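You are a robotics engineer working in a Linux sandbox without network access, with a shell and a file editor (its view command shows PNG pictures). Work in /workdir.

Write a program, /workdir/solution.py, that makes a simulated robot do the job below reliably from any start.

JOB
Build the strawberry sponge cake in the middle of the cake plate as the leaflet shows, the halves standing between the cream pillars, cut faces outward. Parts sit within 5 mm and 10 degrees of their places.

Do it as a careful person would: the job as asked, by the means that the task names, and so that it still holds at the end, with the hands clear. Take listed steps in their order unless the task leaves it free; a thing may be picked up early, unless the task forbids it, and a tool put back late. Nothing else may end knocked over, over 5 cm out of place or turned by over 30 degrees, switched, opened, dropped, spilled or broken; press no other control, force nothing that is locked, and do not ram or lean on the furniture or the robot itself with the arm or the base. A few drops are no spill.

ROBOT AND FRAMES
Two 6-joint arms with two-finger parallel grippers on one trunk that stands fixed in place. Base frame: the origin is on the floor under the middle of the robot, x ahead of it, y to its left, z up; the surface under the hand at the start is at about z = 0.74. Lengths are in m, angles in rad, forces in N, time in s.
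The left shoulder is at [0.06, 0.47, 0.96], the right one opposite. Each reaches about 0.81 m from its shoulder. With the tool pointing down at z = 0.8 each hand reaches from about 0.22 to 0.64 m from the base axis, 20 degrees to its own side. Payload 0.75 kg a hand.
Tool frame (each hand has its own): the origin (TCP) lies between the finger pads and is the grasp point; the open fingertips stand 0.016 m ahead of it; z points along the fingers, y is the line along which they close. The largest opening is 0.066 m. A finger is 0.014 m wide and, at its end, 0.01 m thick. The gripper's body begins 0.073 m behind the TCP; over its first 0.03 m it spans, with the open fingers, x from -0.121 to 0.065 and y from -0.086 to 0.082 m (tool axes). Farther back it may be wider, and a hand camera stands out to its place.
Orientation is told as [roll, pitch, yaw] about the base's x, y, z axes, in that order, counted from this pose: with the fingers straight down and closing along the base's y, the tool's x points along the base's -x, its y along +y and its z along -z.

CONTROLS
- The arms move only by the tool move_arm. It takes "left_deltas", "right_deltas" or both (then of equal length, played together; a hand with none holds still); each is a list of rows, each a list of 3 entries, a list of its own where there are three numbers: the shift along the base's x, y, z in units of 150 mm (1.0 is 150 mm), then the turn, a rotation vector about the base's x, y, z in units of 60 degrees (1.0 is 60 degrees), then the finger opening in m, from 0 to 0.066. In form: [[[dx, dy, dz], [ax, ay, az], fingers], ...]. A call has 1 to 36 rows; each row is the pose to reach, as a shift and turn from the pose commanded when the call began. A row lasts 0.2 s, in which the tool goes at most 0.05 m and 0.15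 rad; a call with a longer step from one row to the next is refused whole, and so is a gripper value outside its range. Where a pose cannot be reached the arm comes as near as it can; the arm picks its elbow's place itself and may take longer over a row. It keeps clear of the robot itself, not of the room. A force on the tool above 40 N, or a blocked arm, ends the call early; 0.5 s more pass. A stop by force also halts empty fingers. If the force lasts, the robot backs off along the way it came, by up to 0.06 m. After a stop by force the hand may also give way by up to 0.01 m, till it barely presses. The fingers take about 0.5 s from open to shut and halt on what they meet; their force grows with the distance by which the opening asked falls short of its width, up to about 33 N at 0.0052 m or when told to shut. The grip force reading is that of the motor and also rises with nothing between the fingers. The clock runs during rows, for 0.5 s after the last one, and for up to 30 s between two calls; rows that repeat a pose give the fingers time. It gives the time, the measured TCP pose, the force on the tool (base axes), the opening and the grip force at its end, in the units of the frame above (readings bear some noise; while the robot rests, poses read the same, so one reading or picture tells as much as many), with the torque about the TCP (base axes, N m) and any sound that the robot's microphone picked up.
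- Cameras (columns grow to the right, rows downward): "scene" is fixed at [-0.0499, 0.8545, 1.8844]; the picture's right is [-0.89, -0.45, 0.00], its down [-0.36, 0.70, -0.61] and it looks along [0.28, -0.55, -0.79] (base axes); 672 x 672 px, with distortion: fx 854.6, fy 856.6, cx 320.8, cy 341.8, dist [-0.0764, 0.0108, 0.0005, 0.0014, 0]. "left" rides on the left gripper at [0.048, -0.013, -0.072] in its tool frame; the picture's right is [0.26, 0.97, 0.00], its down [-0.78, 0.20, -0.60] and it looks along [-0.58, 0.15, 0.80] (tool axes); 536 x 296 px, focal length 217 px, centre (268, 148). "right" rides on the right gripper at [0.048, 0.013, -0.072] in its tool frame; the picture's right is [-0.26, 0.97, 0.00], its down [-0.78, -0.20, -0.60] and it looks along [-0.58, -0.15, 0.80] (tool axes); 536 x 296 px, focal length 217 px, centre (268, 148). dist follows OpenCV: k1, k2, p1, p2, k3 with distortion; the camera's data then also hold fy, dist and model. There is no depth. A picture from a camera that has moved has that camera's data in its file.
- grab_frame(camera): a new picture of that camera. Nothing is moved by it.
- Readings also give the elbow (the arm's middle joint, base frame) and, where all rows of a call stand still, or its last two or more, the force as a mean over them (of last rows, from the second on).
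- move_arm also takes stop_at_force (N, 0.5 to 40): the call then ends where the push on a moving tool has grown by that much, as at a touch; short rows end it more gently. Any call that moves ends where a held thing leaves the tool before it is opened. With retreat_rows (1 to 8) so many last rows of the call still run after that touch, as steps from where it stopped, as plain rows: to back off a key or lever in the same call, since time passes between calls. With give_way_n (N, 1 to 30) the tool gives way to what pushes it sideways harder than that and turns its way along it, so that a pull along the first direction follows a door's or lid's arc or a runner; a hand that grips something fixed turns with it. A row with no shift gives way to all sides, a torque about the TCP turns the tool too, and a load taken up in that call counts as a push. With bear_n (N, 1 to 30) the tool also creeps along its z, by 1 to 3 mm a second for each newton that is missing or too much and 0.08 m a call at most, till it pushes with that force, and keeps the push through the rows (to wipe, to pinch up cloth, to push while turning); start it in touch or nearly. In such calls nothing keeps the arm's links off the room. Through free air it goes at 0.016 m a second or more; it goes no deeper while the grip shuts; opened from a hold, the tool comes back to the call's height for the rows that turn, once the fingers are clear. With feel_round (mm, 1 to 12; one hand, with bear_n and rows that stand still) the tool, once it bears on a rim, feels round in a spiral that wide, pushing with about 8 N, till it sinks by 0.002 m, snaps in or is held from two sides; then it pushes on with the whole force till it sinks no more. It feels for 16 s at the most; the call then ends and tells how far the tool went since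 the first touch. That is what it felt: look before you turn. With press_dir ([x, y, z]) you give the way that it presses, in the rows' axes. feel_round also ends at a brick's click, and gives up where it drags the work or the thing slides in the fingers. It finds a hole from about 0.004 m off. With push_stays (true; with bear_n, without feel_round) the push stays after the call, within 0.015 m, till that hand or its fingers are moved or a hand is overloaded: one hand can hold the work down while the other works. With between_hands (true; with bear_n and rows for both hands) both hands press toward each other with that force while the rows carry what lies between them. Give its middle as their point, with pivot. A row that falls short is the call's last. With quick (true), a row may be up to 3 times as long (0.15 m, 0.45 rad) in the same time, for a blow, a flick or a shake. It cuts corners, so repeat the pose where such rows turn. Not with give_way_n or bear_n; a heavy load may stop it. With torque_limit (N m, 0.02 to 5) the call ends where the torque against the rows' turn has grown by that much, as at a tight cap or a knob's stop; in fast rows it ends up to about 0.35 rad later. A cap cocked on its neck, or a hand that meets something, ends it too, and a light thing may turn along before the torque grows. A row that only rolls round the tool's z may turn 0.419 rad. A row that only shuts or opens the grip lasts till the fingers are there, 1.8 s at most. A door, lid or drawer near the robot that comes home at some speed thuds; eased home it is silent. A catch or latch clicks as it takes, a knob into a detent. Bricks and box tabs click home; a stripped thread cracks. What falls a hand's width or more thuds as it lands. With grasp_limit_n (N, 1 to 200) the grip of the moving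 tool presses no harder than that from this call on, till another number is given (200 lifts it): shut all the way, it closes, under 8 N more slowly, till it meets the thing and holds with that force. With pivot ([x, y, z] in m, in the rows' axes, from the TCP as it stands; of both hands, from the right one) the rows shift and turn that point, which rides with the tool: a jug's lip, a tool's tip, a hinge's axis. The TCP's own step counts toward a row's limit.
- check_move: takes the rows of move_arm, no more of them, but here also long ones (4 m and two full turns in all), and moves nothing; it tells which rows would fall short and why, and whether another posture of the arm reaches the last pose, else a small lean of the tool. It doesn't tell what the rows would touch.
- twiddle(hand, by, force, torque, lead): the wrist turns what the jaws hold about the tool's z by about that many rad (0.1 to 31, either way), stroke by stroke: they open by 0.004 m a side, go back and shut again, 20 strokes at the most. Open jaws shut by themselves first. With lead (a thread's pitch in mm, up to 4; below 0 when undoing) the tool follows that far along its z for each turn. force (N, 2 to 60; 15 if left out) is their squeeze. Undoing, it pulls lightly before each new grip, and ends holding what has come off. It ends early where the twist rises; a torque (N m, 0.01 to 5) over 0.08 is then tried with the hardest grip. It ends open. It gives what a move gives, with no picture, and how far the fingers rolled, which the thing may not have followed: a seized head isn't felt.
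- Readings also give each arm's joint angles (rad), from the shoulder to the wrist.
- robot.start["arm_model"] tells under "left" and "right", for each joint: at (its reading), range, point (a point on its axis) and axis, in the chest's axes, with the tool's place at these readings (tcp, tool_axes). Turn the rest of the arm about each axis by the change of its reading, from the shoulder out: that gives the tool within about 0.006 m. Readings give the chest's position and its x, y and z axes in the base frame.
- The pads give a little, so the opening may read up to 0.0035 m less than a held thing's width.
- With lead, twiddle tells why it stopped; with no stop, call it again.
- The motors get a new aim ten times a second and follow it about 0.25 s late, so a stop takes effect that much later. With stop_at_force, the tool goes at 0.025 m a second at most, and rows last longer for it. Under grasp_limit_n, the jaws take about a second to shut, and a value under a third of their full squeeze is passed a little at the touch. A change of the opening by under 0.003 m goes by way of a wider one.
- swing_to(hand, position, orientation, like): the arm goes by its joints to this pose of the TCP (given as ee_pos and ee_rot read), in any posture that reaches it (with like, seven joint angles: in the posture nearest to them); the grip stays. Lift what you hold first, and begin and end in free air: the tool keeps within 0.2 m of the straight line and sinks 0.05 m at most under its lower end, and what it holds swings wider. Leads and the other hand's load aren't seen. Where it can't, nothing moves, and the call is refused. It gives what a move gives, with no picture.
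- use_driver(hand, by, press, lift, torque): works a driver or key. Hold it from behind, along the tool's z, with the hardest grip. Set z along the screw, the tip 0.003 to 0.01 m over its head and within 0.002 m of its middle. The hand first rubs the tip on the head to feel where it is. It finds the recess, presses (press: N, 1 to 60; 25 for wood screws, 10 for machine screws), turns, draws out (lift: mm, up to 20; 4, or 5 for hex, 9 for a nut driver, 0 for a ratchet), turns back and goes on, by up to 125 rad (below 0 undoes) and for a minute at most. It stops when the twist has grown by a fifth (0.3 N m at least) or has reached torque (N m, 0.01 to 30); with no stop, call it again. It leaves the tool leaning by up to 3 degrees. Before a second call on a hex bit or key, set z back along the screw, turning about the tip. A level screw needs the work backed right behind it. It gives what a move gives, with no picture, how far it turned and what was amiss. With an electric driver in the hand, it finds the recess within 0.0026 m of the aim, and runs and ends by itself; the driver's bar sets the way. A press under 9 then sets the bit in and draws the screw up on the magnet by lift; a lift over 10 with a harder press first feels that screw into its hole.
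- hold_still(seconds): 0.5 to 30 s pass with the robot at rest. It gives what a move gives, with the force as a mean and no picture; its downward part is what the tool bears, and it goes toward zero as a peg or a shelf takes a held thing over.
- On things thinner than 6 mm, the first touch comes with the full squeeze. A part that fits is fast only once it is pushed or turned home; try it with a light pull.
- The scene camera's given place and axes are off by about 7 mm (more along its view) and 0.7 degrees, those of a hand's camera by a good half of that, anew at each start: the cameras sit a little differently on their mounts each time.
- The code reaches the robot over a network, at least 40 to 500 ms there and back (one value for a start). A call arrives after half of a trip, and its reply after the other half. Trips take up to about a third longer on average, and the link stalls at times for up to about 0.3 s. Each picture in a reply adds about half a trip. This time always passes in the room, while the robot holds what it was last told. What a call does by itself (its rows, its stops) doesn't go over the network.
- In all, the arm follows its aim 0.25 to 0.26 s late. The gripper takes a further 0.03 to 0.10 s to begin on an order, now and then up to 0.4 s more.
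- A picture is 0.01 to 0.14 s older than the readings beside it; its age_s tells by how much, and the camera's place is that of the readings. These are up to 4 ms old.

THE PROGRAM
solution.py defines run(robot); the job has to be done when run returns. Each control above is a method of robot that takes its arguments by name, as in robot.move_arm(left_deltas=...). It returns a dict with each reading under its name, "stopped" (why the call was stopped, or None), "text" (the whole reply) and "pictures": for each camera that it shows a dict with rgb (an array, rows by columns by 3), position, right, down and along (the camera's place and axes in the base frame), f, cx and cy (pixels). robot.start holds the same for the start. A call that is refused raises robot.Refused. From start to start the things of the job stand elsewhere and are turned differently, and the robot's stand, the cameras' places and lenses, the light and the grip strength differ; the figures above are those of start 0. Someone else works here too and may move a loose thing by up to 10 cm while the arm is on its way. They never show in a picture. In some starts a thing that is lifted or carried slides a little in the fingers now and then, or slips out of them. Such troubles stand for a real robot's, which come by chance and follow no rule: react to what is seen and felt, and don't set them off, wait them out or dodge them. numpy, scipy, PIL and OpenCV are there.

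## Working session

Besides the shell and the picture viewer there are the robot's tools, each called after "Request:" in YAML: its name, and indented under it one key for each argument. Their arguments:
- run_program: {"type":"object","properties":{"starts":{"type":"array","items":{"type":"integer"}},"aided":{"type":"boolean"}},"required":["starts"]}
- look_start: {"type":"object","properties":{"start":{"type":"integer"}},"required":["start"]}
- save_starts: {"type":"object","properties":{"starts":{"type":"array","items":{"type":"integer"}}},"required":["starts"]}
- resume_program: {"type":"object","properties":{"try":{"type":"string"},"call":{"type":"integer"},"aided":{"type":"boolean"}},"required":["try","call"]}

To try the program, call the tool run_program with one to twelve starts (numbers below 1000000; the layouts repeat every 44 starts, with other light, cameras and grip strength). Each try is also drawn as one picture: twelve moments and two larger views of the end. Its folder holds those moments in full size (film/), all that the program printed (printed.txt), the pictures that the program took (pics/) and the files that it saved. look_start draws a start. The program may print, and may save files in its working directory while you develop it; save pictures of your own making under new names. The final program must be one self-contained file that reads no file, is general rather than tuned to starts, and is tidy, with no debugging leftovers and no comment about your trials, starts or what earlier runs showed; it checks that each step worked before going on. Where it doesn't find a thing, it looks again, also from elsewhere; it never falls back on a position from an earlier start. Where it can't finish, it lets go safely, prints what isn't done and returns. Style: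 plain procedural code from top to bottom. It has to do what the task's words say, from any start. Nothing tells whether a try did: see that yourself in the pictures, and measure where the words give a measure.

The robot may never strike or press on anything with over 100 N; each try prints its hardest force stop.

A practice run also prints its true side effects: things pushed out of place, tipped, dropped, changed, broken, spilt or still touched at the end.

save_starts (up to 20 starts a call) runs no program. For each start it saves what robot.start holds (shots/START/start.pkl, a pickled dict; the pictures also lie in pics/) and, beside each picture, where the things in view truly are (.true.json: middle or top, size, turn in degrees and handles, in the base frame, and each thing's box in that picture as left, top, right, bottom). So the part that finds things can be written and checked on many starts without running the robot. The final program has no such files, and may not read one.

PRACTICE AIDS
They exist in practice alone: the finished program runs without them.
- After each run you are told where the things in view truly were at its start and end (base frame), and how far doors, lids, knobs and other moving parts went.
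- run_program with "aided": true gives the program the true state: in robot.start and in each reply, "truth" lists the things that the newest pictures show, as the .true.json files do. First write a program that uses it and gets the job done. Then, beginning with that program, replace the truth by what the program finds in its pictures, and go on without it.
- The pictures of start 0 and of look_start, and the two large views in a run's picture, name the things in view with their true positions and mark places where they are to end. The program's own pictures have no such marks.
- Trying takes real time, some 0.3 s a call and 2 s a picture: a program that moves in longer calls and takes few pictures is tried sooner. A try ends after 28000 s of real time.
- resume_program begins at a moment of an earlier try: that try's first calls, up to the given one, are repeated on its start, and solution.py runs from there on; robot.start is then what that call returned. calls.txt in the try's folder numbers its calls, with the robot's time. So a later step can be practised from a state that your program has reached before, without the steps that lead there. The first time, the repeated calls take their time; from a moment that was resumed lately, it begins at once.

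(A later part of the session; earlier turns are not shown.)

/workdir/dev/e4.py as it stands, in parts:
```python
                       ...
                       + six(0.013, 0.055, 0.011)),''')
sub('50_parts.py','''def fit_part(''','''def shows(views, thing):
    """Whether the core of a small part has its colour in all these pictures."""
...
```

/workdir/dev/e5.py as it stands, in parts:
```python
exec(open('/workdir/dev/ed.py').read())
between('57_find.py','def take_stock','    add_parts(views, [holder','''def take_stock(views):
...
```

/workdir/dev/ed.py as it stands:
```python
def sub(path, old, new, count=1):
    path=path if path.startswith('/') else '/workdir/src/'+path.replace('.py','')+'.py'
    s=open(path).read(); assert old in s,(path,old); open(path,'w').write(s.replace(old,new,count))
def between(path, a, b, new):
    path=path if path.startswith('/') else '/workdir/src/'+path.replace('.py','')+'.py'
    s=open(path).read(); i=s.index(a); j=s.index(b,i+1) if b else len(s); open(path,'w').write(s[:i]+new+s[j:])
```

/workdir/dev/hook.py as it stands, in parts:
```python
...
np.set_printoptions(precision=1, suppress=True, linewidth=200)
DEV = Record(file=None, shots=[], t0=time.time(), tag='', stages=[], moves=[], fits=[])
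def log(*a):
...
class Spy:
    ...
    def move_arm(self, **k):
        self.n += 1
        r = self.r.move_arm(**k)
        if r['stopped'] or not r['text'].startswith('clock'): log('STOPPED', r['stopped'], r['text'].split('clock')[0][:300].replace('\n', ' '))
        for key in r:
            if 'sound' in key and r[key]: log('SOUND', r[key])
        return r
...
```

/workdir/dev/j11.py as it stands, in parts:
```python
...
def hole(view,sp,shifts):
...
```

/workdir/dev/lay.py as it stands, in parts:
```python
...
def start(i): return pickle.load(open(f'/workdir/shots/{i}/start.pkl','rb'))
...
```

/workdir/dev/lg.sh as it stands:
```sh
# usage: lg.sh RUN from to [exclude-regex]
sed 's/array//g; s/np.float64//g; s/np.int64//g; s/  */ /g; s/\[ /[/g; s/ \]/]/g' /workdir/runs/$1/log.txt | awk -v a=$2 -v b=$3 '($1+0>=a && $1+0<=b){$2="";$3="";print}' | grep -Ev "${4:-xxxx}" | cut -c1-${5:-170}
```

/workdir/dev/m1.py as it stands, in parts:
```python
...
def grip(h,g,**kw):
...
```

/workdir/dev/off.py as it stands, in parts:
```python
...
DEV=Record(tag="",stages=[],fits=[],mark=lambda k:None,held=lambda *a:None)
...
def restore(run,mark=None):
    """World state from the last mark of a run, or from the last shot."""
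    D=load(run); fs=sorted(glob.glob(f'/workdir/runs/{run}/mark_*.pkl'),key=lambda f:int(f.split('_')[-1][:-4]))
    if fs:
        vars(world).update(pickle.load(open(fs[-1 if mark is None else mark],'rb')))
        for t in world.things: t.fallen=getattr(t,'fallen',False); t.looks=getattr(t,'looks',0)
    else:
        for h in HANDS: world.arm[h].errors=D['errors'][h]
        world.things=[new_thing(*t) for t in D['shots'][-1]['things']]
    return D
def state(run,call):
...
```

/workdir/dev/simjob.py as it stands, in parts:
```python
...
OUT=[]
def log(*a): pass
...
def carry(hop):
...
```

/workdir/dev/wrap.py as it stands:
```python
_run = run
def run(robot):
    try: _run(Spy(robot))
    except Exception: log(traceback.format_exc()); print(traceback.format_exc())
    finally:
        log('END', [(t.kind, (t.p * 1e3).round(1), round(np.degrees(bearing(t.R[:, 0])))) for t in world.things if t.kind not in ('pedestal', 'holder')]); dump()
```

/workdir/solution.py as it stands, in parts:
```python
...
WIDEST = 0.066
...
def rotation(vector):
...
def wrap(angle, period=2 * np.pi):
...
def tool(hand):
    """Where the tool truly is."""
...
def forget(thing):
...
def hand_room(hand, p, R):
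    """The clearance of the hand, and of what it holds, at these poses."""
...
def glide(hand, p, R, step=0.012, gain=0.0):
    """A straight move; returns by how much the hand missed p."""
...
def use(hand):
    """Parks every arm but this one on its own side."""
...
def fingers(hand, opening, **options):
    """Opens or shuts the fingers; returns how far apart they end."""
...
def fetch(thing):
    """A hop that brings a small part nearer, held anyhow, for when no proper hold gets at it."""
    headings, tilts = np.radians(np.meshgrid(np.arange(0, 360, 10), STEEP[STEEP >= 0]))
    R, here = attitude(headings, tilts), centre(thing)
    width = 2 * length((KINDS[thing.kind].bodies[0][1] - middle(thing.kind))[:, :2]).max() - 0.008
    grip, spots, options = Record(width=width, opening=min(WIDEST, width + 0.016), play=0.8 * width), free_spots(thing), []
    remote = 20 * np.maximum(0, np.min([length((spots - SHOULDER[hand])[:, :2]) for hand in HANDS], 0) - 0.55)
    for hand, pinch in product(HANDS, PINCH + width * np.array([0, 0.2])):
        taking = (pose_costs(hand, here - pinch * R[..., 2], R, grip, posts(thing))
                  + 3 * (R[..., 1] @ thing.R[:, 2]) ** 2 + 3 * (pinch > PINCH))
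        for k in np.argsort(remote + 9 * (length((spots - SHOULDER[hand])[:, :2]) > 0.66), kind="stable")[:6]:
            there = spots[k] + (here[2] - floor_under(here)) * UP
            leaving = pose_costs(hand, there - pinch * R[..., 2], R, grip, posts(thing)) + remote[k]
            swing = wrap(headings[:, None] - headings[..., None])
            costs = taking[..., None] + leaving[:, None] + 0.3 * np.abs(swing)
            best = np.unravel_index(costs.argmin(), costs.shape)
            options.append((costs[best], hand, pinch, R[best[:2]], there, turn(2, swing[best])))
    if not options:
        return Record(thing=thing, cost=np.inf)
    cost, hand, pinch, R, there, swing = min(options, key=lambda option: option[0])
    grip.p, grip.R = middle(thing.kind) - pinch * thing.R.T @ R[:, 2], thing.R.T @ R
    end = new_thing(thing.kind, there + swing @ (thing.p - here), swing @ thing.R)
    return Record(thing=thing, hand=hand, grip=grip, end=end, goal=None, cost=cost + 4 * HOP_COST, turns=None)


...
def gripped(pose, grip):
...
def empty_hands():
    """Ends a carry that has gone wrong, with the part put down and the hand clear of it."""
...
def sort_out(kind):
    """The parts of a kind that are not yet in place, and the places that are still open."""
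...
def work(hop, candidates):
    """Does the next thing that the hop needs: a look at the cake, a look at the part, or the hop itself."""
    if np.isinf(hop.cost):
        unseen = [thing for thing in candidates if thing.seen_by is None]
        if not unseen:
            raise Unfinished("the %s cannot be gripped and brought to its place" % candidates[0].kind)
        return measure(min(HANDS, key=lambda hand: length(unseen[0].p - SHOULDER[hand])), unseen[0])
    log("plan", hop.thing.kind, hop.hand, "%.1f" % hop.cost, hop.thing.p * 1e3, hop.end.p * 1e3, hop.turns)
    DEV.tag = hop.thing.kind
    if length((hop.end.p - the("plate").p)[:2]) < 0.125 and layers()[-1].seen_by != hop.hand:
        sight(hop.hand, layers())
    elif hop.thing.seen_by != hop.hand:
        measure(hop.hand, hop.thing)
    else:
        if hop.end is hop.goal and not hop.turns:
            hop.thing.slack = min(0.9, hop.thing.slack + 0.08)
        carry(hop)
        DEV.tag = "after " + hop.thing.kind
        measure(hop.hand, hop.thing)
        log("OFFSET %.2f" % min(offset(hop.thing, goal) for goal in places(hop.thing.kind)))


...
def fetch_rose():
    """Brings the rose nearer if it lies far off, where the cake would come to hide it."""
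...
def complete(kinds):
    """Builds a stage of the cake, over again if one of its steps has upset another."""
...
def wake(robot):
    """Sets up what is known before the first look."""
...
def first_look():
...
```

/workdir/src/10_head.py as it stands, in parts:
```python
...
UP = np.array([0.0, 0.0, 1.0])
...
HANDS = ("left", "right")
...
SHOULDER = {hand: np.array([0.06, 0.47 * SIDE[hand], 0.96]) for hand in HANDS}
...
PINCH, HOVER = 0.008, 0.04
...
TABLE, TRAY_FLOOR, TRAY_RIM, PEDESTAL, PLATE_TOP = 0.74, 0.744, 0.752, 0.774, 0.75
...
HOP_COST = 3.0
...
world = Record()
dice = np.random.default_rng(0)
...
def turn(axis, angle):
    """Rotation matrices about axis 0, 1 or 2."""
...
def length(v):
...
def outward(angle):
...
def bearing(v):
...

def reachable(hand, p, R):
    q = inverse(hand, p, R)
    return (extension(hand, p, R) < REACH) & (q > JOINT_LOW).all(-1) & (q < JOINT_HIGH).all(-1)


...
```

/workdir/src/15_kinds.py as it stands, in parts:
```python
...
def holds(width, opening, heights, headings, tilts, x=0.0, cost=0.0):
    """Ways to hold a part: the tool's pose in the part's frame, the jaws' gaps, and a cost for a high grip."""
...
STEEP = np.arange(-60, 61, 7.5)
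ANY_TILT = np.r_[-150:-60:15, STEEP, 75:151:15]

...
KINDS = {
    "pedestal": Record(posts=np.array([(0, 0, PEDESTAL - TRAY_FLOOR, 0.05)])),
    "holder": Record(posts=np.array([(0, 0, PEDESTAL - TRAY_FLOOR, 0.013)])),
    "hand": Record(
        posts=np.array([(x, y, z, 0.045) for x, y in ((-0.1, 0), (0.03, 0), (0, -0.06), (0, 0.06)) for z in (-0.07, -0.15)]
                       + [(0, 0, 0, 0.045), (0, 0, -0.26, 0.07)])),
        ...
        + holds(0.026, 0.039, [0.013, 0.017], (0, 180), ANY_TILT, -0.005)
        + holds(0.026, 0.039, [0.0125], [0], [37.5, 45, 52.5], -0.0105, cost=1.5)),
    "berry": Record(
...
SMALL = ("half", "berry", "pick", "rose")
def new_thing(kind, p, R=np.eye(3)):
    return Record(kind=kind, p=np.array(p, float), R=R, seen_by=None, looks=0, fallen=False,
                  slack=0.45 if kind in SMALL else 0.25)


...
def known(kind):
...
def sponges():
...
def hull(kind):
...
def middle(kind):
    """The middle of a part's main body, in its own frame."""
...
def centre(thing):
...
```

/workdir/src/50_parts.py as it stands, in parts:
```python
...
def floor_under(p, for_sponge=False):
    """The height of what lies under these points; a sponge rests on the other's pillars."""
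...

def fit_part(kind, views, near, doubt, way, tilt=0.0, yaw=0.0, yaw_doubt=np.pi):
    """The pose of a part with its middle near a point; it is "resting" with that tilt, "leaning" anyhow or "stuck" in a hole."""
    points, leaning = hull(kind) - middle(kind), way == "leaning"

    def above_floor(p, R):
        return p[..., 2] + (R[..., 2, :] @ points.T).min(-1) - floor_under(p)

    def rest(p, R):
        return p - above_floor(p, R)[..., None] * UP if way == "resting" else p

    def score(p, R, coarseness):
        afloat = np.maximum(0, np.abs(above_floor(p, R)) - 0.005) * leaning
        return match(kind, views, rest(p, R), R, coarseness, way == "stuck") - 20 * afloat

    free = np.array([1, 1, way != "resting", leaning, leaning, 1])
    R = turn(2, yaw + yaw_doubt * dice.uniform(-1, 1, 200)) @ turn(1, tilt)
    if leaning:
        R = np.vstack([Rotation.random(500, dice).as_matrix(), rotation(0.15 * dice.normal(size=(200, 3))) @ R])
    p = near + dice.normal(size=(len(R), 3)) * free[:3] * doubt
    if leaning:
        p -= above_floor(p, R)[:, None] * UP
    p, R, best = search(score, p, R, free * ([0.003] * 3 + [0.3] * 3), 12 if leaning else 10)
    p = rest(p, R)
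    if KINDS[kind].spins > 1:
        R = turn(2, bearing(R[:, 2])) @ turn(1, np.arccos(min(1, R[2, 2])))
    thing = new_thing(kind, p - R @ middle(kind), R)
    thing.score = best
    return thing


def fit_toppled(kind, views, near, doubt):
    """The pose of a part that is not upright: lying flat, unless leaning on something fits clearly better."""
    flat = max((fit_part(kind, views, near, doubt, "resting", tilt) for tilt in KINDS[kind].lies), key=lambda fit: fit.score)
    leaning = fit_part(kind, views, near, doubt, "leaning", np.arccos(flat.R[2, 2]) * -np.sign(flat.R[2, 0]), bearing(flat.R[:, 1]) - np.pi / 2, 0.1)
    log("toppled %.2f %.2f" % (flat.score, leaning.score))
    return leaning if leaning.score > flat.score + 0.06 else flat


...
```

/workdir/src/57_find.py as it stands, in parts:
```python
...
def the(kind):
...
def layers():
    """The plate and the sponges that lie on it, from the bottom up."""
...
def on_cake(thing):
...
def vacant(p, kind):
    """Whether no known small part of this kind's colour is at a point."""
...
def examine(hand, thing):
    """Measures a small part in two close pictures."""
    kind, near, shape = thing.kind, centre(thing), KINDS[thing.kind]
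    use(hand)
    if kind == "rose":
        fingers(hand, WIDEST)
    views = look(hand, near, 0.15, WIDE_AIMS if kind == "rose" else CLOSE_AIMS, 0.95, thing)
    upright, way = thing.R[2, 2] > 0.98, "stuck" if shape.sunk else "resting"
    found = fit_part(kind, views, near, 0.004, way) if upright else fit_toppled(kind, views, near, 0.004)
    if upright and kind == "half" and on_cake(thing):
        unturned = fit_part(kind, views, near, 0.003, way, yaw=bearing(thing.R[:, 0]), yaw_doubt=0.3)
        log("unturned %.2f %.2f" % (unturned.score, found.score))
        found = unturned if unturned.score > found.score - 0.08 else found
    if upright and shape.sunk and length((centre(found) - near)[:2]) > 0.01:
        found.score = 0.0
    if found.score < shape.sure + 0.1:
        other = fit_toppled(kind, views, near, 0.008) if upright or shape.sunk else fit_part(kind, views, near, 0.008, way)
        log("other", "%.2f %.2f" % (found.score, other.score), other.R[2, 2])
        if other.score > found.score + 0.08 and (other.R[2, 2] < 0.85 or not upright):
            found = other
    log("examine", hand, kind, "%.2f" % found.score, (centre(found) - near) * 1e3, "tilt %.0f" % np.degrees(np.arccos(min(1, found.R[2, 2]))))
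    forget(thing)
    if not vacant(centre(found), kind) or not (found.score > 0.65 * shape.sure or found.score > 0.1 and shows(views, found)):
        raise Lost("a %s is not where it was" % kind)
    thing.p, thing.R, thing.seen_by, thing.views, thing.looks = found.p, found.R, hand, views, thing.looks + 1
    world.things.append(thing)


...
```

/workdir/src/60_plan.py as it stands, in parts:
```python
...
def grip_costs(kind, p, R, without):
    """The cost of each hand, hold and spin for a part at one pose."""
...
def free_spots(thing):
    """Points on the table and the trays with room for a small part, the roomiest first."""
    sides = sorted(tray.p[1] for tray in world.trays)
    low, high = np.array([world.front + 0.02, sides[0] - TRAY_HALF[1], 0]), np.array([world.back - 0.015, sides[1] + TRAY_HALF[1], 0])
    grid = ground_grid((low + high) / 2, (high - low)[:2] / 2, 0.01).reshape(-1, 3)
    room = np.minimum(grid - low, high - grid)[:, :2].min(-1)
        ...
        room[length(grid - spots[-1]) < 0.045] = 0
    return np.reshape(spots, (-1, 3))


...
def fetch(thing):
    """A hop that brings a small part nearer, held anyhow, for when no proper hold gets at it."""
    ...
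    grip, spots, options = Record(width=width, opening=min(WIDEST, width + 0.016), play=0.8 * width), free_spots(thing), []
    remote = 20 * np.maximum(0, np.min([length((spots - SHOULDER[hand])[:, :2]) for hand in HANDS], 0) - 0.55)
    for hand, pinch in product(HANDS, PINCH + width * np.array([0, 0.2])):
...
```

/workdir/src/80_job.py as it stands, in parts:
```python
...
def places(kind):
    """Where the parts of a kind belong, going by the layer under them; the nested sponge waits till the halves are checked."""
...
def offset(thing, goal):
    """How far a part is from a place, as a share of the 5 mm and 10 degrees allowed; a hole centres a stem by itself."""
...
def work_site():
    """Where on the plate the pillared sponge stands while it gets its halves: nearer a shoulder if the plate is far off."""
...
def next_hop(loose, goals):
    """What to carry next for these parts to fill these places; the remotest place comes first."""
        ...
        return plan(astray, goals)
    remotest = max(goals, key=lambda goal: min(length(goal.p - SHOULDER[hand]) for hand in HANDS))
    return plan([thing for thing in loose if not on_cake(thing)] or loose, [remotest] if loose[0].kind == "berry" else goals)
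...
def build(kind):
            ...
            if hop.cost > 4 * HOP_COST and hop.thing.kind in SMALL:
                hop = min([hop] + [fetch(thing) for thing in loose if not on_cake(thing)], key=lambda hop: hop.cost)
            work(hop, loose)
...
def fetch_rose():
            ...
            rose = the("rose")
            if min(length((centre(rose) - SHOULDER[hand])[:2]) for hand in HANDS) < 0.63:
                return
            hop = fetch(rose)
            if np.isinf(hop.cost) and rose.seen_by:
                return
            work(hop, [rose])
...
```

```bash
cd /workdir; cat > /tmp/e3.py <<'E'
exec(open('/workdir/dev/ed.py').read())
sub('50_parts','''def fit_part(kind, views, near, doubt, way, tilt=0.0, yaw=0.0, yaw_doubt=np.pi):
    """The pose of a part with its middle near a point; it is "resting" with that tilt, "leaning" anyhow or "stuck" in a hole."""''',
'''def fit_part(kind, views, near, doubt, way, like=np.eye(3), yaw_doubt=np.pi):
    """The pose of a part with its middle near a point: "resting" tilted as in like, "leaning" anyhow, or "stuck" in a hole."""''')
sub('50_parts','turn(2, yaw + yaw_doubt * dice.uniform(-1, 1, 200)) @ turn(1, tilt)','turn(2, yaw_doubt * dice.uniform(-1, 1, 200)) @ like')
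sub('50_parts','Rotation.random(500, dice)','Rotation.random(600, dice)')
sub('50_parts','"resting", tilt) for tilt in KINDS[kind].lies), key','"resting", R) for R in turn(1, KINDS[kind].lies)), key')
sub('50_parts','np.arccos(flat.R[2, 2]) * -np.sign(flat.R[2, 0]), bearing(flat.R[:, 1]) - np.pi / 2, 0.1)','flat.R, 0.1)')
sub('57_find','way, yaw=bearing(thing.R[:, 0]), yaw_doubt=0.3)','way, turn(2, bearing(thing.R[:, 0])), 0.3)')
sub('80_job','''            if np.isinf(hop.cost) and rose.seen_by:
                return''','''            if rose.seen_by and (np.isinf(hop.cost) or from_shoulder(centre(hop.end)) > from_shoulder(centre(rose)) - 0.02):
                return''')
sub('80_job','''            if min(length((centre(rose) - SHOULDER[hand])[:2]) for hand in HANDS) < 0.63:''','''            if from_shoulder(centre(rose)) < 0.63:''')
sub('80_job','''    remotest = max(goals, key=lambda goal: min(length(goal.p - SHOULDER[hand]) for hand in HANDS))''','''    remotest = max(goals, key=lambda goal: from_shoulder(goal.p))''')
sub('60_plan','''np.maximum(0, np.min([length((spots - SHOULDER[hand])[:, :2]) for hand in HANDS], 0) - 0.55)''','''np.maximum(0, from_shoulder(spots) - 0.55)''')
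sub('10_head','''def reachable(''','''def from_shoulder(p):
    """The level distance to the nearer shoulder."""
    return np.min([length((p - SHOULDER[hand])[..., :2]) for hand in HANDS], 0)


def reachable(''')
sub('80_job','for thing in loose if not on_cake(thing)], key=lambda hop: hop.cost)','for thing in loose if not on_cake(thing) or thing.R[2, 2] < 0.9],\n                          key=lambda hop: hop.cost)')
E
python3 /tmp/e3.py; cat > dev/k8.py <<'E'
"""Planning sim: one toppled part at a random place, mid-job."""
exec(open('/workdir/dev/simjob.py').read().split("if __name__")[0])
rng=np.random.default_rng(1); kind=sys.argv[1]; where=sys.argv[2]
for run in sys.argv[3:]:
    marks=[l.split() for l in open(f'runs/{run}/log.txt') if 'MARK' in l]; call=[m[-1] for m in marks if m[4]==kind][0]
    for rep in range(3):
        state(run,call)
        for t in world.things: t.fallen=False; t.looks=0
        OUT.clear(); t0=time.time()
        if kind=='half' and length(the("pillared sponge").p - work_site().p) > 0.012: the("pillared sponge").p=work_site().p
        th=known(kind)[rng.integers(len(known(kind)))]; tilt=KINDS[kind].lies[0 if rng.random()<0.7 else -1]
        R=turn(2,rng.uniform(0,6.28))@turn(1,tilt); c=centre(th)+np.r_[rng.normal(size=2)*0.01,0] if where=='here' else places(kind)[rng.integers(KINDS[kind].count)].p*(1,1,0)+0
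        if where!='here': c=c+(layers()[-1].p-c)*(1,1,0)*rng.uniform(0.1,0.3)
        if kind=='pick' and where=='here': c=c+0.06*outward(rng.uniform(0,6.28))
        c[2]=floor_under(c)-(R[2]@(hull(kind)-middle(kind)).T).min(); th.p,th.R=c-R@middle(kind),R
        # the other parts of this kind count as obstacles only
        goals=places(kind); hops=[]
        try:
            for n in range(8):
                if min(offset(th,g) for g in places(kind))<0.1: break
                hop=next_hop([th],places(kind))
                if hop.cost > 4 * HOP_COST and hop.thing.kind in SMALL: hop=min([hop,fetch(th)],key=lambda h:h.cost)
                if np.isinf(hop.cost): OUT.append('INF'); break
                cost=hop.cost; carry(hop); OUT[-1]+='(%.0f%s)'%(cost,'u' if th.R[2,2]>0.98 else '')
            else: OUT.append('ENDLESS')
        except Unfinished as e: OUT.append('FAIL')
        print(run[4:],(c[:2]*1e3).round(),'%.2f'%from_shoulder(c),'%.1f'%tilt,*OUT,'%.0fs'%(time.time()-t0),flush=True)
E
python3 dev/k8.py half here $(ls runs | grep "^018") 2>&1 | tail -40
```

```text
Still running in the background as job /tmp/bash_jobs.1000/f28dc801754c (pid 3919).
```

```bash
sleep 120; cat /tmp/bash_jobs.1000/f28dc801754c/stdout; ps aux | grep k8 | head -3
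```

```text
agent     3950  0.0  0.0   4320  2604 ?        S    20:23   0:00 grep k8
```

```bash
cd /workdir; kill 3924; sleep 1; cat /tmp/bash_jobs.1000/f28dc801754c/stdout
```

```text
start45 [470. 392.] 0.42 -1.8 hL>!(19) hL>!(16) hL>!(16) hL>!(16) hL>!(16) hL>!(16) hL>!(16) hL>!(16) ENDLESS 151s
start45 [569. 146.] 0.60 1.6 hL>!(18) hL>!(15) hL>!(15) hL>!(15) hL>!(15) hL>!(15) hL>!(15) hL>!(15) ENDLESS 24s
start45 [526. 458.] 0.47 -1.8 hL>!(16) hL>!(16) hL>!(16) hL>!(16) hL>!(16) hL>!(16) hL>!(16) hL>!(16) ENDLESS 171s
start49 [353. 439.] 0.29 1.6 hL>!(18) hL>!(15) hL>!(15) hL>!(15) hL>!(15) hL>!(15) hL>!(15) hL>!(15) ENDLESS 28s
start49 [277. 219.] 0.33 1.6 hL>!(15) hL>!(15) hL>!(15) hL>!(15) hL>!(15) hL>!(15) hL>!(15) hL>!(15) ENDLESS 28s
start49 [449. 206.] 0.47 -1.8 hL>!(17) hL>!(16) hL>!(16) hL>!(16) hL>!(16) hL>!(16) hL>!(16) hL>!(16) ENDLESS 187s
start50 [553. 155.] 0.59 1.6 hL>!(16) hL>!(15) hL>!(15) hL>!(15) hL>!(15) hL>!(15) hL>!(15) hL>!(15) ENDLESS 24s
start50 [420. 383.] 0.37 1.6 hL>!(18) hL>!(15) hL>!(15) hL>!(15) hL>!(15) hL>!(15) hL>!(15) hL>!(15) ENDLESS 24s
start50 [609. 136.] 0.64 1.6 hL>!(20) hL>!(15) hL>!(15) hL>!(15) hL>!(15) hL>!(15) hL>!(15) hL>!(15) ENDLESS 24s
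```

```bash
cd /workdir; cat > dev/k9.py <<'E'
exec(open('/workdir/dev/off.py').read())
D=restore('018_start49',1)
H=KINDS['half'].holds
for tilt in (0,1.57,-1.82):
  best=np.full(len(H),np.inf)
  for yaw in np.arange(0,6.28,0.52):
    R=turn(2,yaw)@turn(1,tilt); c=np.array([0.4,0.3,0]); c[2]=floor_under(c)-(R[2]@(hull('half')-middle('half')).T).min()
    world.things=[]; g=grip_costs('half',c-R@middle('half'),R,None)[0,:,0]; best=np.minimum(best,g)
  print(tilt,[(k,(H[k].p+PINCH*H[k].R[:,2]).round(4)[[0,2]].tolist(),H[k].R[:,2].round(2).tolist(),round(float(best[k]),1)) for k in np.argsort(best)[:6]], best[-3:])
print([h.R[:,2] for h in H[-3:]])
E
python3 dev/k9.py | sed 's/np.int64//g'
```

```text
0 [((25), [-0.0075, 0.013], [0.0, 0.0, -1.0], 0.0), ((145), [-0.005, 0.013], [0.0, 0.0, -1.0], 0.0), ((8), [-0.0075, 0.013], [0.0, 0.0, -1.0], 0.0), ((116), [-0.005, 0.013], [0.0, 0.0, -1.0], 0.0), ((24), [-0.0075, 0.013], [-0.0, 0.13, -0.99], 0.0), ((144), [-0.005, 0.013], [0.13, -0.0, -0.99], 0.0)] [2.47 2.61 2.76]
1.57 [((220), [-0.0105, 0.0125], [0.79, 0.0, -0.61], 4.4), ((0), [-0.0075, 0.013], [-0.0, -0.87, -0.5], inf), ((2), [-0.0075, 0.013], [-0.0, -0.71, -0.71], inf), ((1), [-0.0075, 0.013], [-0.0, -0.79, -0.61], inf), ((4), [-0.0075, 0.013], [-0.0, -0.5, -0.87], inf), ((5), [-0.0075, 0.013], [-0.0, -0.38, -0.92], inf)] [ inf  inf 4.44]
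-1.82 [((156), [-0.005, 0.013], [-0.97, 0.0, 0.26], 2.1), ((105), [-0.005, 0.013], [-0.97, 0.0, 0.26], 2.1), ((109), [-0.005, 0.013], [-0.79, 0.0, -0.61], 9.7), ((155), [-0.005, 0.013], [-1.0, 0.0, -0.0], 11.5), ((106), [-0.005, 0.013], [-1.0, 0.0, -0.0], 11.6), ((104), [-0.005, 0.013], [-0.87, 0.0, 0.5], 12.4)] [inf inf inf]
[array([ 0.61,  0.  , -0.79]), array([ 0.71,  0.  , -0.71]), array([ 0.79,  0.  , -0.61])]
```

```bash
cd /workdir; cat > /tmp/e4.py <<'E'
exec(open('/workdir/dev/ed.py').read())
sub('15_kinds','''        + holds(0.026, 0.039, [0.0125], [0], [37.5, 45, 52.5], -0.0105, cost=1.5)),''','''        + holds(0.026, 0.039, [0.013], [0], FROM_BEHIND, -0.0105, 1) + holds(0.026, 0.039, [0.013], [180], -FROM_BEHIND, -0.0105, 1)
        + holds(0.026, 0.039, [0.013], [0], -FROM_BEHIND, -0.002, 1) + holds(0.026, 0.039, [0.013], [180], FROM_BEHIND, -0.002, 1)),''')
sub('15_kinds','''ANY_TILT = np.r_[-150:-60:15, STEEP, 75:151:15]''','''ANY_TILT = np.r_[-150:-74:15, -67.5, STEEP, 67.5, 75:151:15]
FROM_BEHIND = np.r_[30:68:7.5, 90, 105]''')
sub('60_plan','''    """Points on the table and the trays with room for a small part, the roomiest first."""''','''    """Points on the table and the trays with room for a small part, the roomiest first, and the tops of bare pedestals."""''')
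sub('60_plan','''    return np.reshape(spots, (-1, 3))''','''    for pedestal in known("pedestal") if not KINDS[thing.kind].sunk else ():
        if all(length((other.p - pedestal.p)[:2]) > 0.09 for other in sponges()) and vacant(pedestal.p + 0.045 * UP, thing.kind):
            spots.append(np.r_[pedestal.p[:2], PEDESTAL])
    return np.reshape(spots, (-1, 3))''')
E
python3 /tmp/e4.py; python3 dev/k9.py | sed 's/np.int64//g' | head -3 | cut -c1-420; (timeout 500 python3 dev/k8.py half here 018_start45 018_start49 018_start50 018_start52 018_start53 018_start54 > /tmp/a.txt 2>&1 &  timeout 500 python3 dev/k8.py half cake 018_start55 018_start57 018_start60 018_start64 018_start65 018_start71 > /tmp/b.txt 2>&1; wait); cat /tmp/a.txt /tmp/b.txt
```

```text
0 [((25), [-0.0075, 0.013], [0.0, 0.0, -1.0], 0.0), ((148), [-0.005, 0.013], [0.0, 0.0, -1.0], 0.0), ((8), [-0.0075, 0.013], [0.0, 0.0, -1.0], 0.0), ((117), [-0.005, 0.013], [0.0, 0.0, -1.0], 0.0), ((24), [-0.0075, 0.013], [-0.0, 0.13, -0.99], 0.0), ((147), [-0.005, 0.013], [0.13, -0.0, -0.99], 0.0)] [inf inf inf]
1.57 [((240), [-0.0105, 0.013], [1.0, -0.0, -0.0], 1.5), ((232), [-0.0105, 0.013], [1.0, 0.0, -0.0], 1.5), ((241), [-0.0105, 0.013], [0.97, -0.0, 0.26], 2.6), ((233), [-0.0105, 0.013], [0.97, 0.0, 0.26], 2.7), ((235), [-0.0105, 0.013], [0.61, -0.0, -0.79], 3.2), ((231), [-0.0105, 0.013], [0.92, 0.0, -0.38], 3.5)] [inf inf inf]
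-1.82 [((257), [-0.002, 0.013], [-0.97, 0.0, 0.26], 1.0), ((249), [-0.002, 0.013], [-0.97, 0.0, 0.26], 1.0), ((256), [-0.002, 0.013], [-1.0, 0.0, -0.0], 1.3), ((248), [-0.002, 0.013], [-1.0, 0.0, -0.0], 1.4), ((255), [-0.002, 0.013], [-0.92, 0.0, -0.38], 1.7), ((247), [-0.002, 0.013], [-0.92, 0.0, -0.38], 2.0)] [1.75 1.29 1.04]
start45 [470. 392.] 0.42 -1.8 hL>!(19) hL>(12) hL>(7u) hL1(1u) 91s
start45 [569. 146.] 0.60 1.6 hL>!(18) hL>(14) hL>(8u) hL1(1u) 55s
start45 [526. 458.] 0.47 -1.8 hL>(13) hL>(7u) hL1(1u) 73s
start49 [353. 439.] 0.29 1.6 hL>!(18) hL>(14) hL>(8u) hL0(0u) 102s
start49 [277. 219.] 0.33 1.6 hL>(9u) hL0(0u) 29s
start49 [449. 206.] 0.47 -1.8 hL>!(17) hL>(12) hL>(7u) hL0(0u) 96s
start55 [377. -10.] 0.56 -1.8 hR>!(39) hR>(13) hL>(8u) hL0(0u) 126s
start55 [419.  72.] 0.54 1.6 hL>!(23) hL>(14) hL>(8u) hL0(0u) 82s
start55 [372. -13.] 0.55 1.6 hR>!(27) hR>(14) hL>(8u) hL0(0u) 198s
start57 [461. 102.] 0.54 -1.8 hL>!(28) hL>(12) hL>(7u) hL0(0u) 55s
start57 [512.  75.] 0.60 1.6 hL>!(20) hL>(10u) hL0(0u) 21s
```

```bash
cd /workdir; cat > /tmp/e5.py <<'E'
exec(open('/workdir/dev/ed.py').read())
sub('15_kinds','seen_by=None, looks=0, fallen=False,','seen_by=None, looks=0, fetches=0, fallen=False,')
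sub('60_plan','goal=None, cost=cost + 4 * HOP_COST, turns=None)','goal=None, turns=None,\n                  cost=cost + (4 + 2 * thing.fetches) * HOP_COST)')
sub('80_job','''            hop.thing.slack = min(0.9, hop.thing.slack + 0.08)
''','''            hop.thing.slack = min(0.9, hop.thing.slack + 0.08)
        hop.thing.fetches += hop.goal is None
''')
between('90_run','def run(robot):',None,'''def doubt_all():
    """Clears the hands and forgets where the loose parts are, so that they are looked for anew."""
    with suppress(Lost, world.robot.Refused):
        empty_hands()
        use(None)
    world.setbacks, world.blocked = 0, []
    for kind in SMALL:
        for thing in sort_out(kind)[0]:
            forget(thing)
    for thing in known("plate") + sponges():
        thing.seen_by = None


def build_cake():
    """Goes through the steps of the leaflet; after a dead end it looks at everything afresh and goes on."""
    for tries_left in (2, 1, 0):
        try:
            while len(layers()) < 3:
                complete(["pillared sponge", "half", "pillared sponge"])
                complete(["nested sponge"])
            return complete(["berry", "pick", "rose"])
        except (Unfinished, world.robot.Refused) as reason:
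            log("DEAD END", reason)
            if not tries_left:
                raise
            doubt_all()


def run(robot):
    wake(robot)
    try:
        first_look()
        fetch_rose()
        build_cake()
    except (Unfinished, robot.Refused) as reason:
        print("Not finished:", reason)
    with suppress(Lost, robot.Refused):
        empty_hands()
        use(None)
''')
sub('/workdir/dev/hook.py','''        self.n += 1
        r = self.r.move_arm(**k)''','''        self.n += 1
        if world.reply['clock'] > DEV.limit: raise RuntimeError('dev time limit')
        r = self.r.move_arm(**k)''')
sub('/workdir/dev/hook.py',"fits=[])","fits=[], limit=3200)")
sub('/workdir/dev/off.py',"t.looks=getattr(t,'looks',0)","t.looks=getattr(t,'looks',0); t.fetches=getattr(t,'fetches',0)")
sub('/workdir/dev/k8.py',"t.looks=0","t.looks=0; t.fetches=0")
E
python3 /tmp/e5.py; cat > dev/tip.py <<'E'

# dev only: tips parts out of the fingers, to practise the recovery
def tip_out(hop):
    hand, arm = hop.hand, world.arm[hop.hand]; p, R = tool(hand)
    for k in range(200):
        R2 = rotation(0.75 * (1 - k / 400) * outward(DEV.rng.uniform(0, 6.28))) @ R
        if reachable(hand, p, R2) and reachable(hand, p + 0.03 * UP, R2) and hand_room(hand, p[None], R2[None])[0] > 0.015: break
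    else: return
    glide(hand, p, R2); log('INJECTED TIP', hop.thing.kind, p * 1e3)
    arm.hop = None; fingers(hand, min(WIDEST, hop.grip.opening + 0.008)); glide(hand, p + 0.03 * UP, R2); arm.hop = hop
    fingers(hand, 0.0)
def due(kind, where):
    if not hasattr(DEV, 'rng'):
        DEV.rng = np.random.default_rng(int(abs(world.robot.start['left_ee_pos'][0] * 1e4 + world.robot.start['left_contact_force'][0] * 1e6)))
    chance, left = TIPS.get((kind, where), (0, 0))
    if left and DEV.rng.random() < chance:
        TIPS[kind, where] = chance, left - 1
        return True
_pick_up, _put_down = pick_up, put_down
def pick_up(hop, rise):
    first = not hasattr(hop.thing, 'views') or hop.thing.R[2, 2] > 0.98 and not getattr(hop.thing, 'was_down', False)
    if hop.thing.R[2, 2] < 0.9: hop.thing.was_down = True
    _pick_up(hop, rise)
    if first and due(hop.thing.kind, 'start'): tip_out(hop)
def put_down(hop, heights):
    if hop.end.p[2] > 0.777 and not getattr(hop.thing, 'was_down', False) and due(hop.thing.kind, 'end'):
        p, R = gripped(hop.end, hop.grip); glide(hop.hand, p + 0.035 * UP, R); tip_out(hop)
    return _put_down(hop, heights)
TIPS = {('half', 'start'): (0.6, 2), ('half', 'end'): (0.3, 1)}
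DEV.limit = 1900
def build_cake():
    for tries_left in (2, 1, 0):
        try: return complete(["pillared sponge", "half"])
        except Unfinished as reason:
            log("DEAD END", reason); doubt_all()
E
cat > dev/mkt.sh <<'E'
cd /workdir; cat src/*.py dev/hook.py dev/tip.py dev/wrap.py > solution.py; python3 -m pyflakes solution.py 2>/dev/null | grep -v redefinition; python3 -c "compile(open('solution.py').read(),'s','exec')"
E
sh dev/mkt.sh; timeout 300 python3 dev/simjob.py 1 2 3
```

```text
1 0.66 0.61 SL1 SR> hL1 hL1 hL2 SLt hL2 hL3 SLt hL> hR1 SR1 NR1 bR2 bR2 bR1 bR1 bR1 bR1 pL2 57s
2 0.63 0.64 SL1 hL1 hL2 hL2 SLt hL2 hL3 SLt hL3 NR1 bR2 bR1 bR2 bR1 bR1 bR2 pL1 44s
3 0.57 0.59 SL0 hL0 hL1 hL1 hL1 SLt hL2 hL>! hL0 NR1 bR1 bR1 bR1 bR1 bR1 bR1 pL1 56s
```

Request:
run_program:
  starts: [89,90,91,92,94,95,97,99,101,103,105,107]
  aided: true

```text
start 89: the program ran to its end; ended at 1901 s after 764 calls; force stops 0; side effects: sc half2 is still touched; sc half2 does not stay where it was left; picture: runs/019_start89/film.png
truly, at the start (base frame, m): cake plate middle [0.49, -0.031, 0.745], turned 12.0 degrees; pillared sponge middle [0.585, 0.265, 0.806], turned -90.0 degrees; nested sponge middle [0.58, -0.383, 0.797], turned -93.0 degrees; strawberry half middle [0.414, 0.283, 0.76], turned 14.0 degrees; strawberry half middle [0.531, 0.46, 0.756], turned 60.0 degrees; strawberry half middle [0.329, 0.316, 0.756], turned -128.0 degrees; strawberry half middle [0.461, 0.231, 0.76], turned -68.0 degrees; strawberry half middle [0.481, 0.384, 0.76], turned 71.0 degrees; strawberry half middle [0.562, 0.144, 0.76], turned -165.0 degrees; hulled strawberry middle [0.364, -0.485, 0.76], turned -139.0 degrees; hulled strawberry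 middle [0.378, -0.403, 0.76], turned -46.0 degrees; hulled strawberry middle [0.381, -0.337, 0.76], turned 1.0 degrees; hulled strawberry middle [0.442, -0.472, 0.76], turned 48.0 degrees; hulled strawberry middle [0.444, -0.406, 0.76], turned 95.0 degrees; hulled strawberry middle [0.447, -0.34, 0.76], turned 142.0 degrees; flower pick middle [0.484, 0.166, 0.787], turned -90.0 degrees
truly, at the end (base frame, m): cake plate middle [0.49, -0.031, 0.745], turned 12.0 degrees; pillared sponge middle [0.467, -0.002, 0.782], turned -90.0 degrees; nested sponge middle [0.58, -0.383, 0.797], turned -93.0 degrees; strawberry half middle [0.43, 0.013, 0.789], turned -133.0 degrees; strawberry half middle [0.488, 0.33, 0.773], turned 70.0 degrees; strawberry half middle [0.378, 0.36, 0.76], turned -110.0 degrees; strawberry half middle [0.463, 0.262, 0.76], turned -86.0 degrees; strawberry half middle [0.409, 0.198, 0.76], turned 62.0 degrees; strawberry half middle [0.369, 0.081, 0.756], turned -146.0 degrees; hulled strawberry middle [0.364, -0.485, 0.76], turned -139.0 degrees; hulled strawberry middle [0.378, -0.403, 0.76], turned -46.0 degrees; hulled strawberry middle [0.381, -0.337, 0.76], turned 1.0 degrees; hulled strawberry middle [0.442, -0.472, 0.76], turned 48.0 degrees; hulled strawberry middle [0.444, -0.406, 0.76], turned 95.0 degrees; hulled strawberry middle [0.447, -0.34, 0.76], turned 142.0 degrees; flower pick middle [0.484, 0.166, 0.787], turned -90.0 degrees
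Traceback (most recent call last):
  File "solution.py", line 1886, in run
    try: _run(Spy(robot))
         ~~~~^^^^^^^^^^^^
  File "solution.py", line 1798, in run
    build_cake()
    ~~~~~~~~~~^^
  File "solution.py", line 1881, in build_cake
    try: return complete(["pillared sponge", "half"])
                ~~~~~~~~^^^^^^^^^^^^^^^^^^^^^^^^^^^^^
  File "solution.py", line 1734, in complete
    build(kind)
    ~~~~~^^^^^^
  File "solution.py", line 1679, in build
    work(hop, loose)
    ~~~~^^^^^^^^^^^^
  File "solution.py", line 1648, in work
    carry(hop)
    ~~~~~^^^^^
  File "solution.py", line 1520, in carry
    if put_down(hop, (sunk + 0.028, sunk + 0.012, sunk + 0.005, -0.0015)):
       ~~~~~~~~^^^^^^^^^^^^^^^^^^^^^^^^^^^^^^^^^^^^^^^^^^^^^^^^^^^^^^^^^^
  File "solution.py", line 1876, in put_down
    return _put_down(hop, heights)
  File "solution.py", line 1490, in put_down
    miss = lower(hand, p, R, heights)
  File "solution.py", line 1363, in lower
    miss = glide(hand, p + height * UP, R, gain=0.7)
  File "solution.py", line 441, in glide
    ran = drive(hand, paced(hand, path, step))
  File "solution.py", line 411, in drive
    return send(hand, poses[1:] + poses[-1:])
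  File "solution.py", line 1833, in send
    arm = world.arm[hand]; moving = arm.moving.copy(); r = _send(hand, poses, **k)
                                                           ~~~~~^^^^^^^^^^^^^^^^^^
  File "solution.py", line 386, in send
    world.reply = world.robot.move_arm(**{hand + "_deltas": rows}, **options)
                  ~~~~~~~~~~~~~~~~~~~~^^^^^^^^^^^^^^^^^^^^^^^^^^^^^^^^^^^^^^^
  File "solution.py", line 1817, in move_arm
    if world.reply['clock'] > DEV.limit: raise RuntimeError('dev time limit')
                                         ^^^^^^^^^^^^^^^^^^^^^^^^^^^^^^^^^^^^
RuntimeError: dev time limit

start 90: the program ran to its end; ended at 1902 s after 872 calls; force stops 0; side effects: sc half1 is still touched; picture: runs/019_start90/film.png
truly, at the start (base frame, m): cake plate middle [0.487, 0.009, 0.745], turned -2.0 degrees; pillared sponge middle [0.585, 0.315, 0.806], turned -90.0 degrees; nested sponge middle [0.573, -0.268, 0.797], turned -91.0 degrees; strawberry half middle [0.348, 0.154, 0.756], turned -118.0 degrees; strawberry half middle [0.421, 0.28, 0.76], turned 139.0 degrees; strawberry half middle [0.361, 0.48, 0.756], turned -92.0 degrees; strawberry half middle [0.411, 0.406, 0.76], turned -113.0 degrees; strawberry half middle [0.488, 0.436, 0.76], turned -82.0 degrees; strawberry half middle [0.316, 0.373, 0.756], turned -146.0 degrees; hulled strawberry middle [0.372, -0.36, 0.76], turned -91.0 degrees; hulled strawberry middle [0.373, -0.294, 0.76], turned -44.0 degrees; hulled strawberry middle [0.373, -0.228, 0.76], turned 3.0 degrees; hulled strawberry middle [0.438, -0.361, 0.76], turned 50.0 degrees; hulled strawberry middle [0.439, -0.295, 0.76], turned 97.0 degrees; hulled strawberry middle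 [0.439, -0.229, 0.76], turned 144.0 degrees; flower pick middle [0.484, 0.216, 0.787], turned -90.0 degrees
truly, at the end (base frame, m): cake plate middle [0.487, 0.009, 0.745], turned -2.0 degrees; pillared sponge middle [0.489, 0.008, 0.782], turned -90.0 degrees; nested sponge middle [0.573, -0.268, 0.797], turned -91.0 degrees; strawberry half middle [0.404, 0.252, 0.76], turned -120.0 degrees; strawberry half middle [0.485, 0.06, 0.786], turned 179.0 degrees; strawberry half middle [0.37, 0.123, 0.748], turned -115.0 degrees; strawberry half middle [0.473, 0.296, 0.75], turned 172.0 degrees; strawberry half middle [0.404, 0.323, 0.76], turned -110.0 degrees; strawberry half middle [0.433, 0.037, 0.796], turned 144.0 degrees; hulled strawberry middle [0.372, -0.36, 0.76], turned -91.0 degrees; hulled strawberry middle [0.373, -0.294, 0.76], turned -44.0 degrees; hulled strawberry middle [0.373, -0.228, 0.76], turned 3.0 degrees; hulled strawberry middle [0.438, -0.361, 0.76], turned 50.0 degrees; hulled strawberry middle [0.439, -0.295, 0.76], turned 97.0 degrees; hulled strawberry middle [0.439, -0.229, 0.76], turned 144.0 degrees; flower pick middle [0.484, 0.215, 0.787], turned -90.0 degrees
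Traceback (most recent call last):
  File "solution.py", line 1886, in run
    try: _run(Spy(robot))
         ~~~~^^^^^^^^^^^^
  File "solution.py", line 1798, in run
    build_cake()
    ~~~~~~~~~~^^
  File "solution.py", line 1881, in build_cake
    try: return complete(["pillared sponge", "half"])
                ~~~~~~~~^^^^^^^^^^^^^^^^^^^^^^^^^^^^^
  File "solution.py", line 1734, in complete
    build(kind)
    ~~~~~^^^^^^
  File "solution.py", line 1679, in build
    work(hop, loose)
    ~~~~^^^^^^^^^^^^
  File "solution.py", line 1648, in work
    carry(hop)
    ~~~~~^^^^^
  File "solution.py", line 1512, in carry
    pick_up(hop, HOVER + sunk * (thing.R[2, 2] > 0.98))
    ~~~~~~~^^^^^^^^^^^^^^^^^^^^^^^^^^^^^^^^^^^^^^^^^^^^
  File "solution.py", line 1871, in pick_up
    _pick_up(hop, rise)
    ~~~~~~~~^^^^^^^^^^^
  File "solution.py", line 1484, in pick_up
    glide(hand, p + rise * UP, R, gain=0.7)
    ~~~~~^^^^^^^^^^^^^^^^^^^^^^^^^^^^^^^^^^
  File "solution.py", line 441, in glide
    ran = drive(hand, paced(hand, path, step))
  File "solution.py", line 411, in drive
    return send(hand, poses[1:] + poses[-1:])
  File "solution.py", line 1833, in send
    arm = world.arm[hand]; moving = arm.moving.copy(); r = _send(hand, poses, **k)
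                                                           ~~~~~^^^^^^^^^^^^^^^^^^
  File "solution.py", line 386, in send
    world.reply = world.robot.move_arm(**{hand + "_deltas": rows}, **options)
                  ~~~~~~~~~~~~~~~~~~~~^^^^^^^^^^^^^^^^^^^^^^^^^^^^^^^^^^^^^^^
  File "solution.py", line 1817, in move_arm
    if world.reply['clock'] > DEV.limit: raise RuntimeError('dev time limit')
                                         ^^^^^^^^^^^^^^^^^^^^^^^^^^^^^^^^^^^^
RuntimeError: dev time limit

start 91: the program ran to its end; ended at 1921 s after 742 calls; force stops 1, the hardest at 42 N; side effects: none; picture: runs/019_start91/film.png
truly, at the start (base frame, m): cake plate middle [0.399, 0.007, 0.745], turned 3.0 degrees; pillared sponge middle [0.535, 0.315, 0.806], turned -90.0 degrees; nested sponge middle [0.535, -0.295, 0.797], turned -90.0 degrees; strawberry half middle [0.331, 0.321, 0.76], turned -27.0 degrees; strawberry half middle [0.259, 0.464, 0.756], turned -47.0 degrees; strawberry half middle [0.553, 0.018, 0.756], turned 155.0 degrees; strawberry half middle [0.363, 0.187, 0.76], turned 106.0 degrees; strawberry half middle [0.525, 0.426, 0.76], turned 22.0 degrees; strawberry half middle [0.496, 0.513, 0.756], turned 83.0 degrees; hulled strawberry middle [0.335, -0.39, 0.76], turned -90.0 degrees; hulled strawberry middle [0.335, -0.324, 0.76], turned -43.0 degrees; hulled strawberry middle [0.335, -0.258, 0.76], turned 4.0 degrees; hulled strawberry middle [0.401, -0.39, 0.76], turned 51.0 degrees; hulled strawberry middle [0.403, -0.31, 0.76], turned 178.0 degrees; hulled strawberry middle [0.414, -0.253, 0.76], turned 162.0 degrees; flower pick middle [0.434, 0.216, 0.787], turned -90.0 degrees
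truly, at the end (base frame, m): cake plate middle [0.399, 0.007, 0.745], turned 3.0 degrees; pillared sponge middle [0.4, 0.008, 0.782], turned 150.0 degrees; nested sponge middle [0.532, -0.295, 0.797], turned -89.0 degrees; strawberry half middle [0.452, -0.024, 0.796], turned -31.0 degrees; strawberry half middle [0.454, 0.039, 0.796], turned 29.0 degrees; strawberry half middle [0.401, 0.07, 0.796], turned 90.0 degrees; strawberry half middle [0.399, -0.054, 0.796], turned -89.0 degrees; strawberry half middle [0.535, 0.313, 0.78], turned 119.0 degrees; strawberry half middle [0.503, 0.487, 0.746], turned -46.0 degrees; hulled strawberry middle [0.333, -0.392, 0.76], turned -89.0 degrees; hulled strawberry middle [0.332, -0.326, 0.76], turned -42.0 degrees; hulled strawberry middle [0.332, -0.26, 0.76], turned 5.0 degrees; hulled strawberry middle [0.399, -0.391, 0.76], turned 52.0 degrees; hulled strawberry middle [0.4, -0.311, 0.76], turned 178.0 degrees; hulled strawberry middle [0.412, -0.256, 0.76], turned 161.0 degrees; flower pick middle [0.434, 0.216, 0.787], turned -90.0 degrees
Traceback (most recent call last):
  File "solution.py", line 1886, in run
    try: _run(Spy(robot))
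         ~~~~^^^^^^^^^^^^
  File "solution.py", line 1798, in run
    build_cake()
    ~~~~~~~~~~^^
  File "solution.py", line 1881, in build_cake
    try: return complete(["pillared sponge", "half"])
                ~~~~~~~~^^^^^^^^^^^^^^^^^^^^^^^^^^^^^
  File "solution.py", line 1734, in complete
    build(kind)
    ~~~~~^^^^^^
  File "solution.py", line 1679, in build
    work(hop, loose)
    ~~~~^^^^^^^^^^^^
  File "solution.py", line 1648, in work
    carry(hop)
    ~~~~~^^^^^
  File "solution.py", line 1512, in carry
    pick_up(hop, HOVER + sunk * (thing.R[2, 2] > 0.98))
    ~~~~~~~^^^^^^^^^^^^^^^^^^^^^^^^^^^^^^^^^^^^^^^^^^^^
  File "solution.py", line 1871, in pick_up
    _pick_up(hop, rise)
    ~~~~~~~~^^^^^^^^^^^
  File "solution.py", line 1467, in pick_up
    travel(hand, p + HOVER * UP, R)
    ~~~~~~^^^^^^^^^^^^^^^^^^^^^^^^^
  File "solution.py", line 459, in travel
    if drive(hand, np.vstack([paced(hand, leg, 0.036) for leg in legs])):
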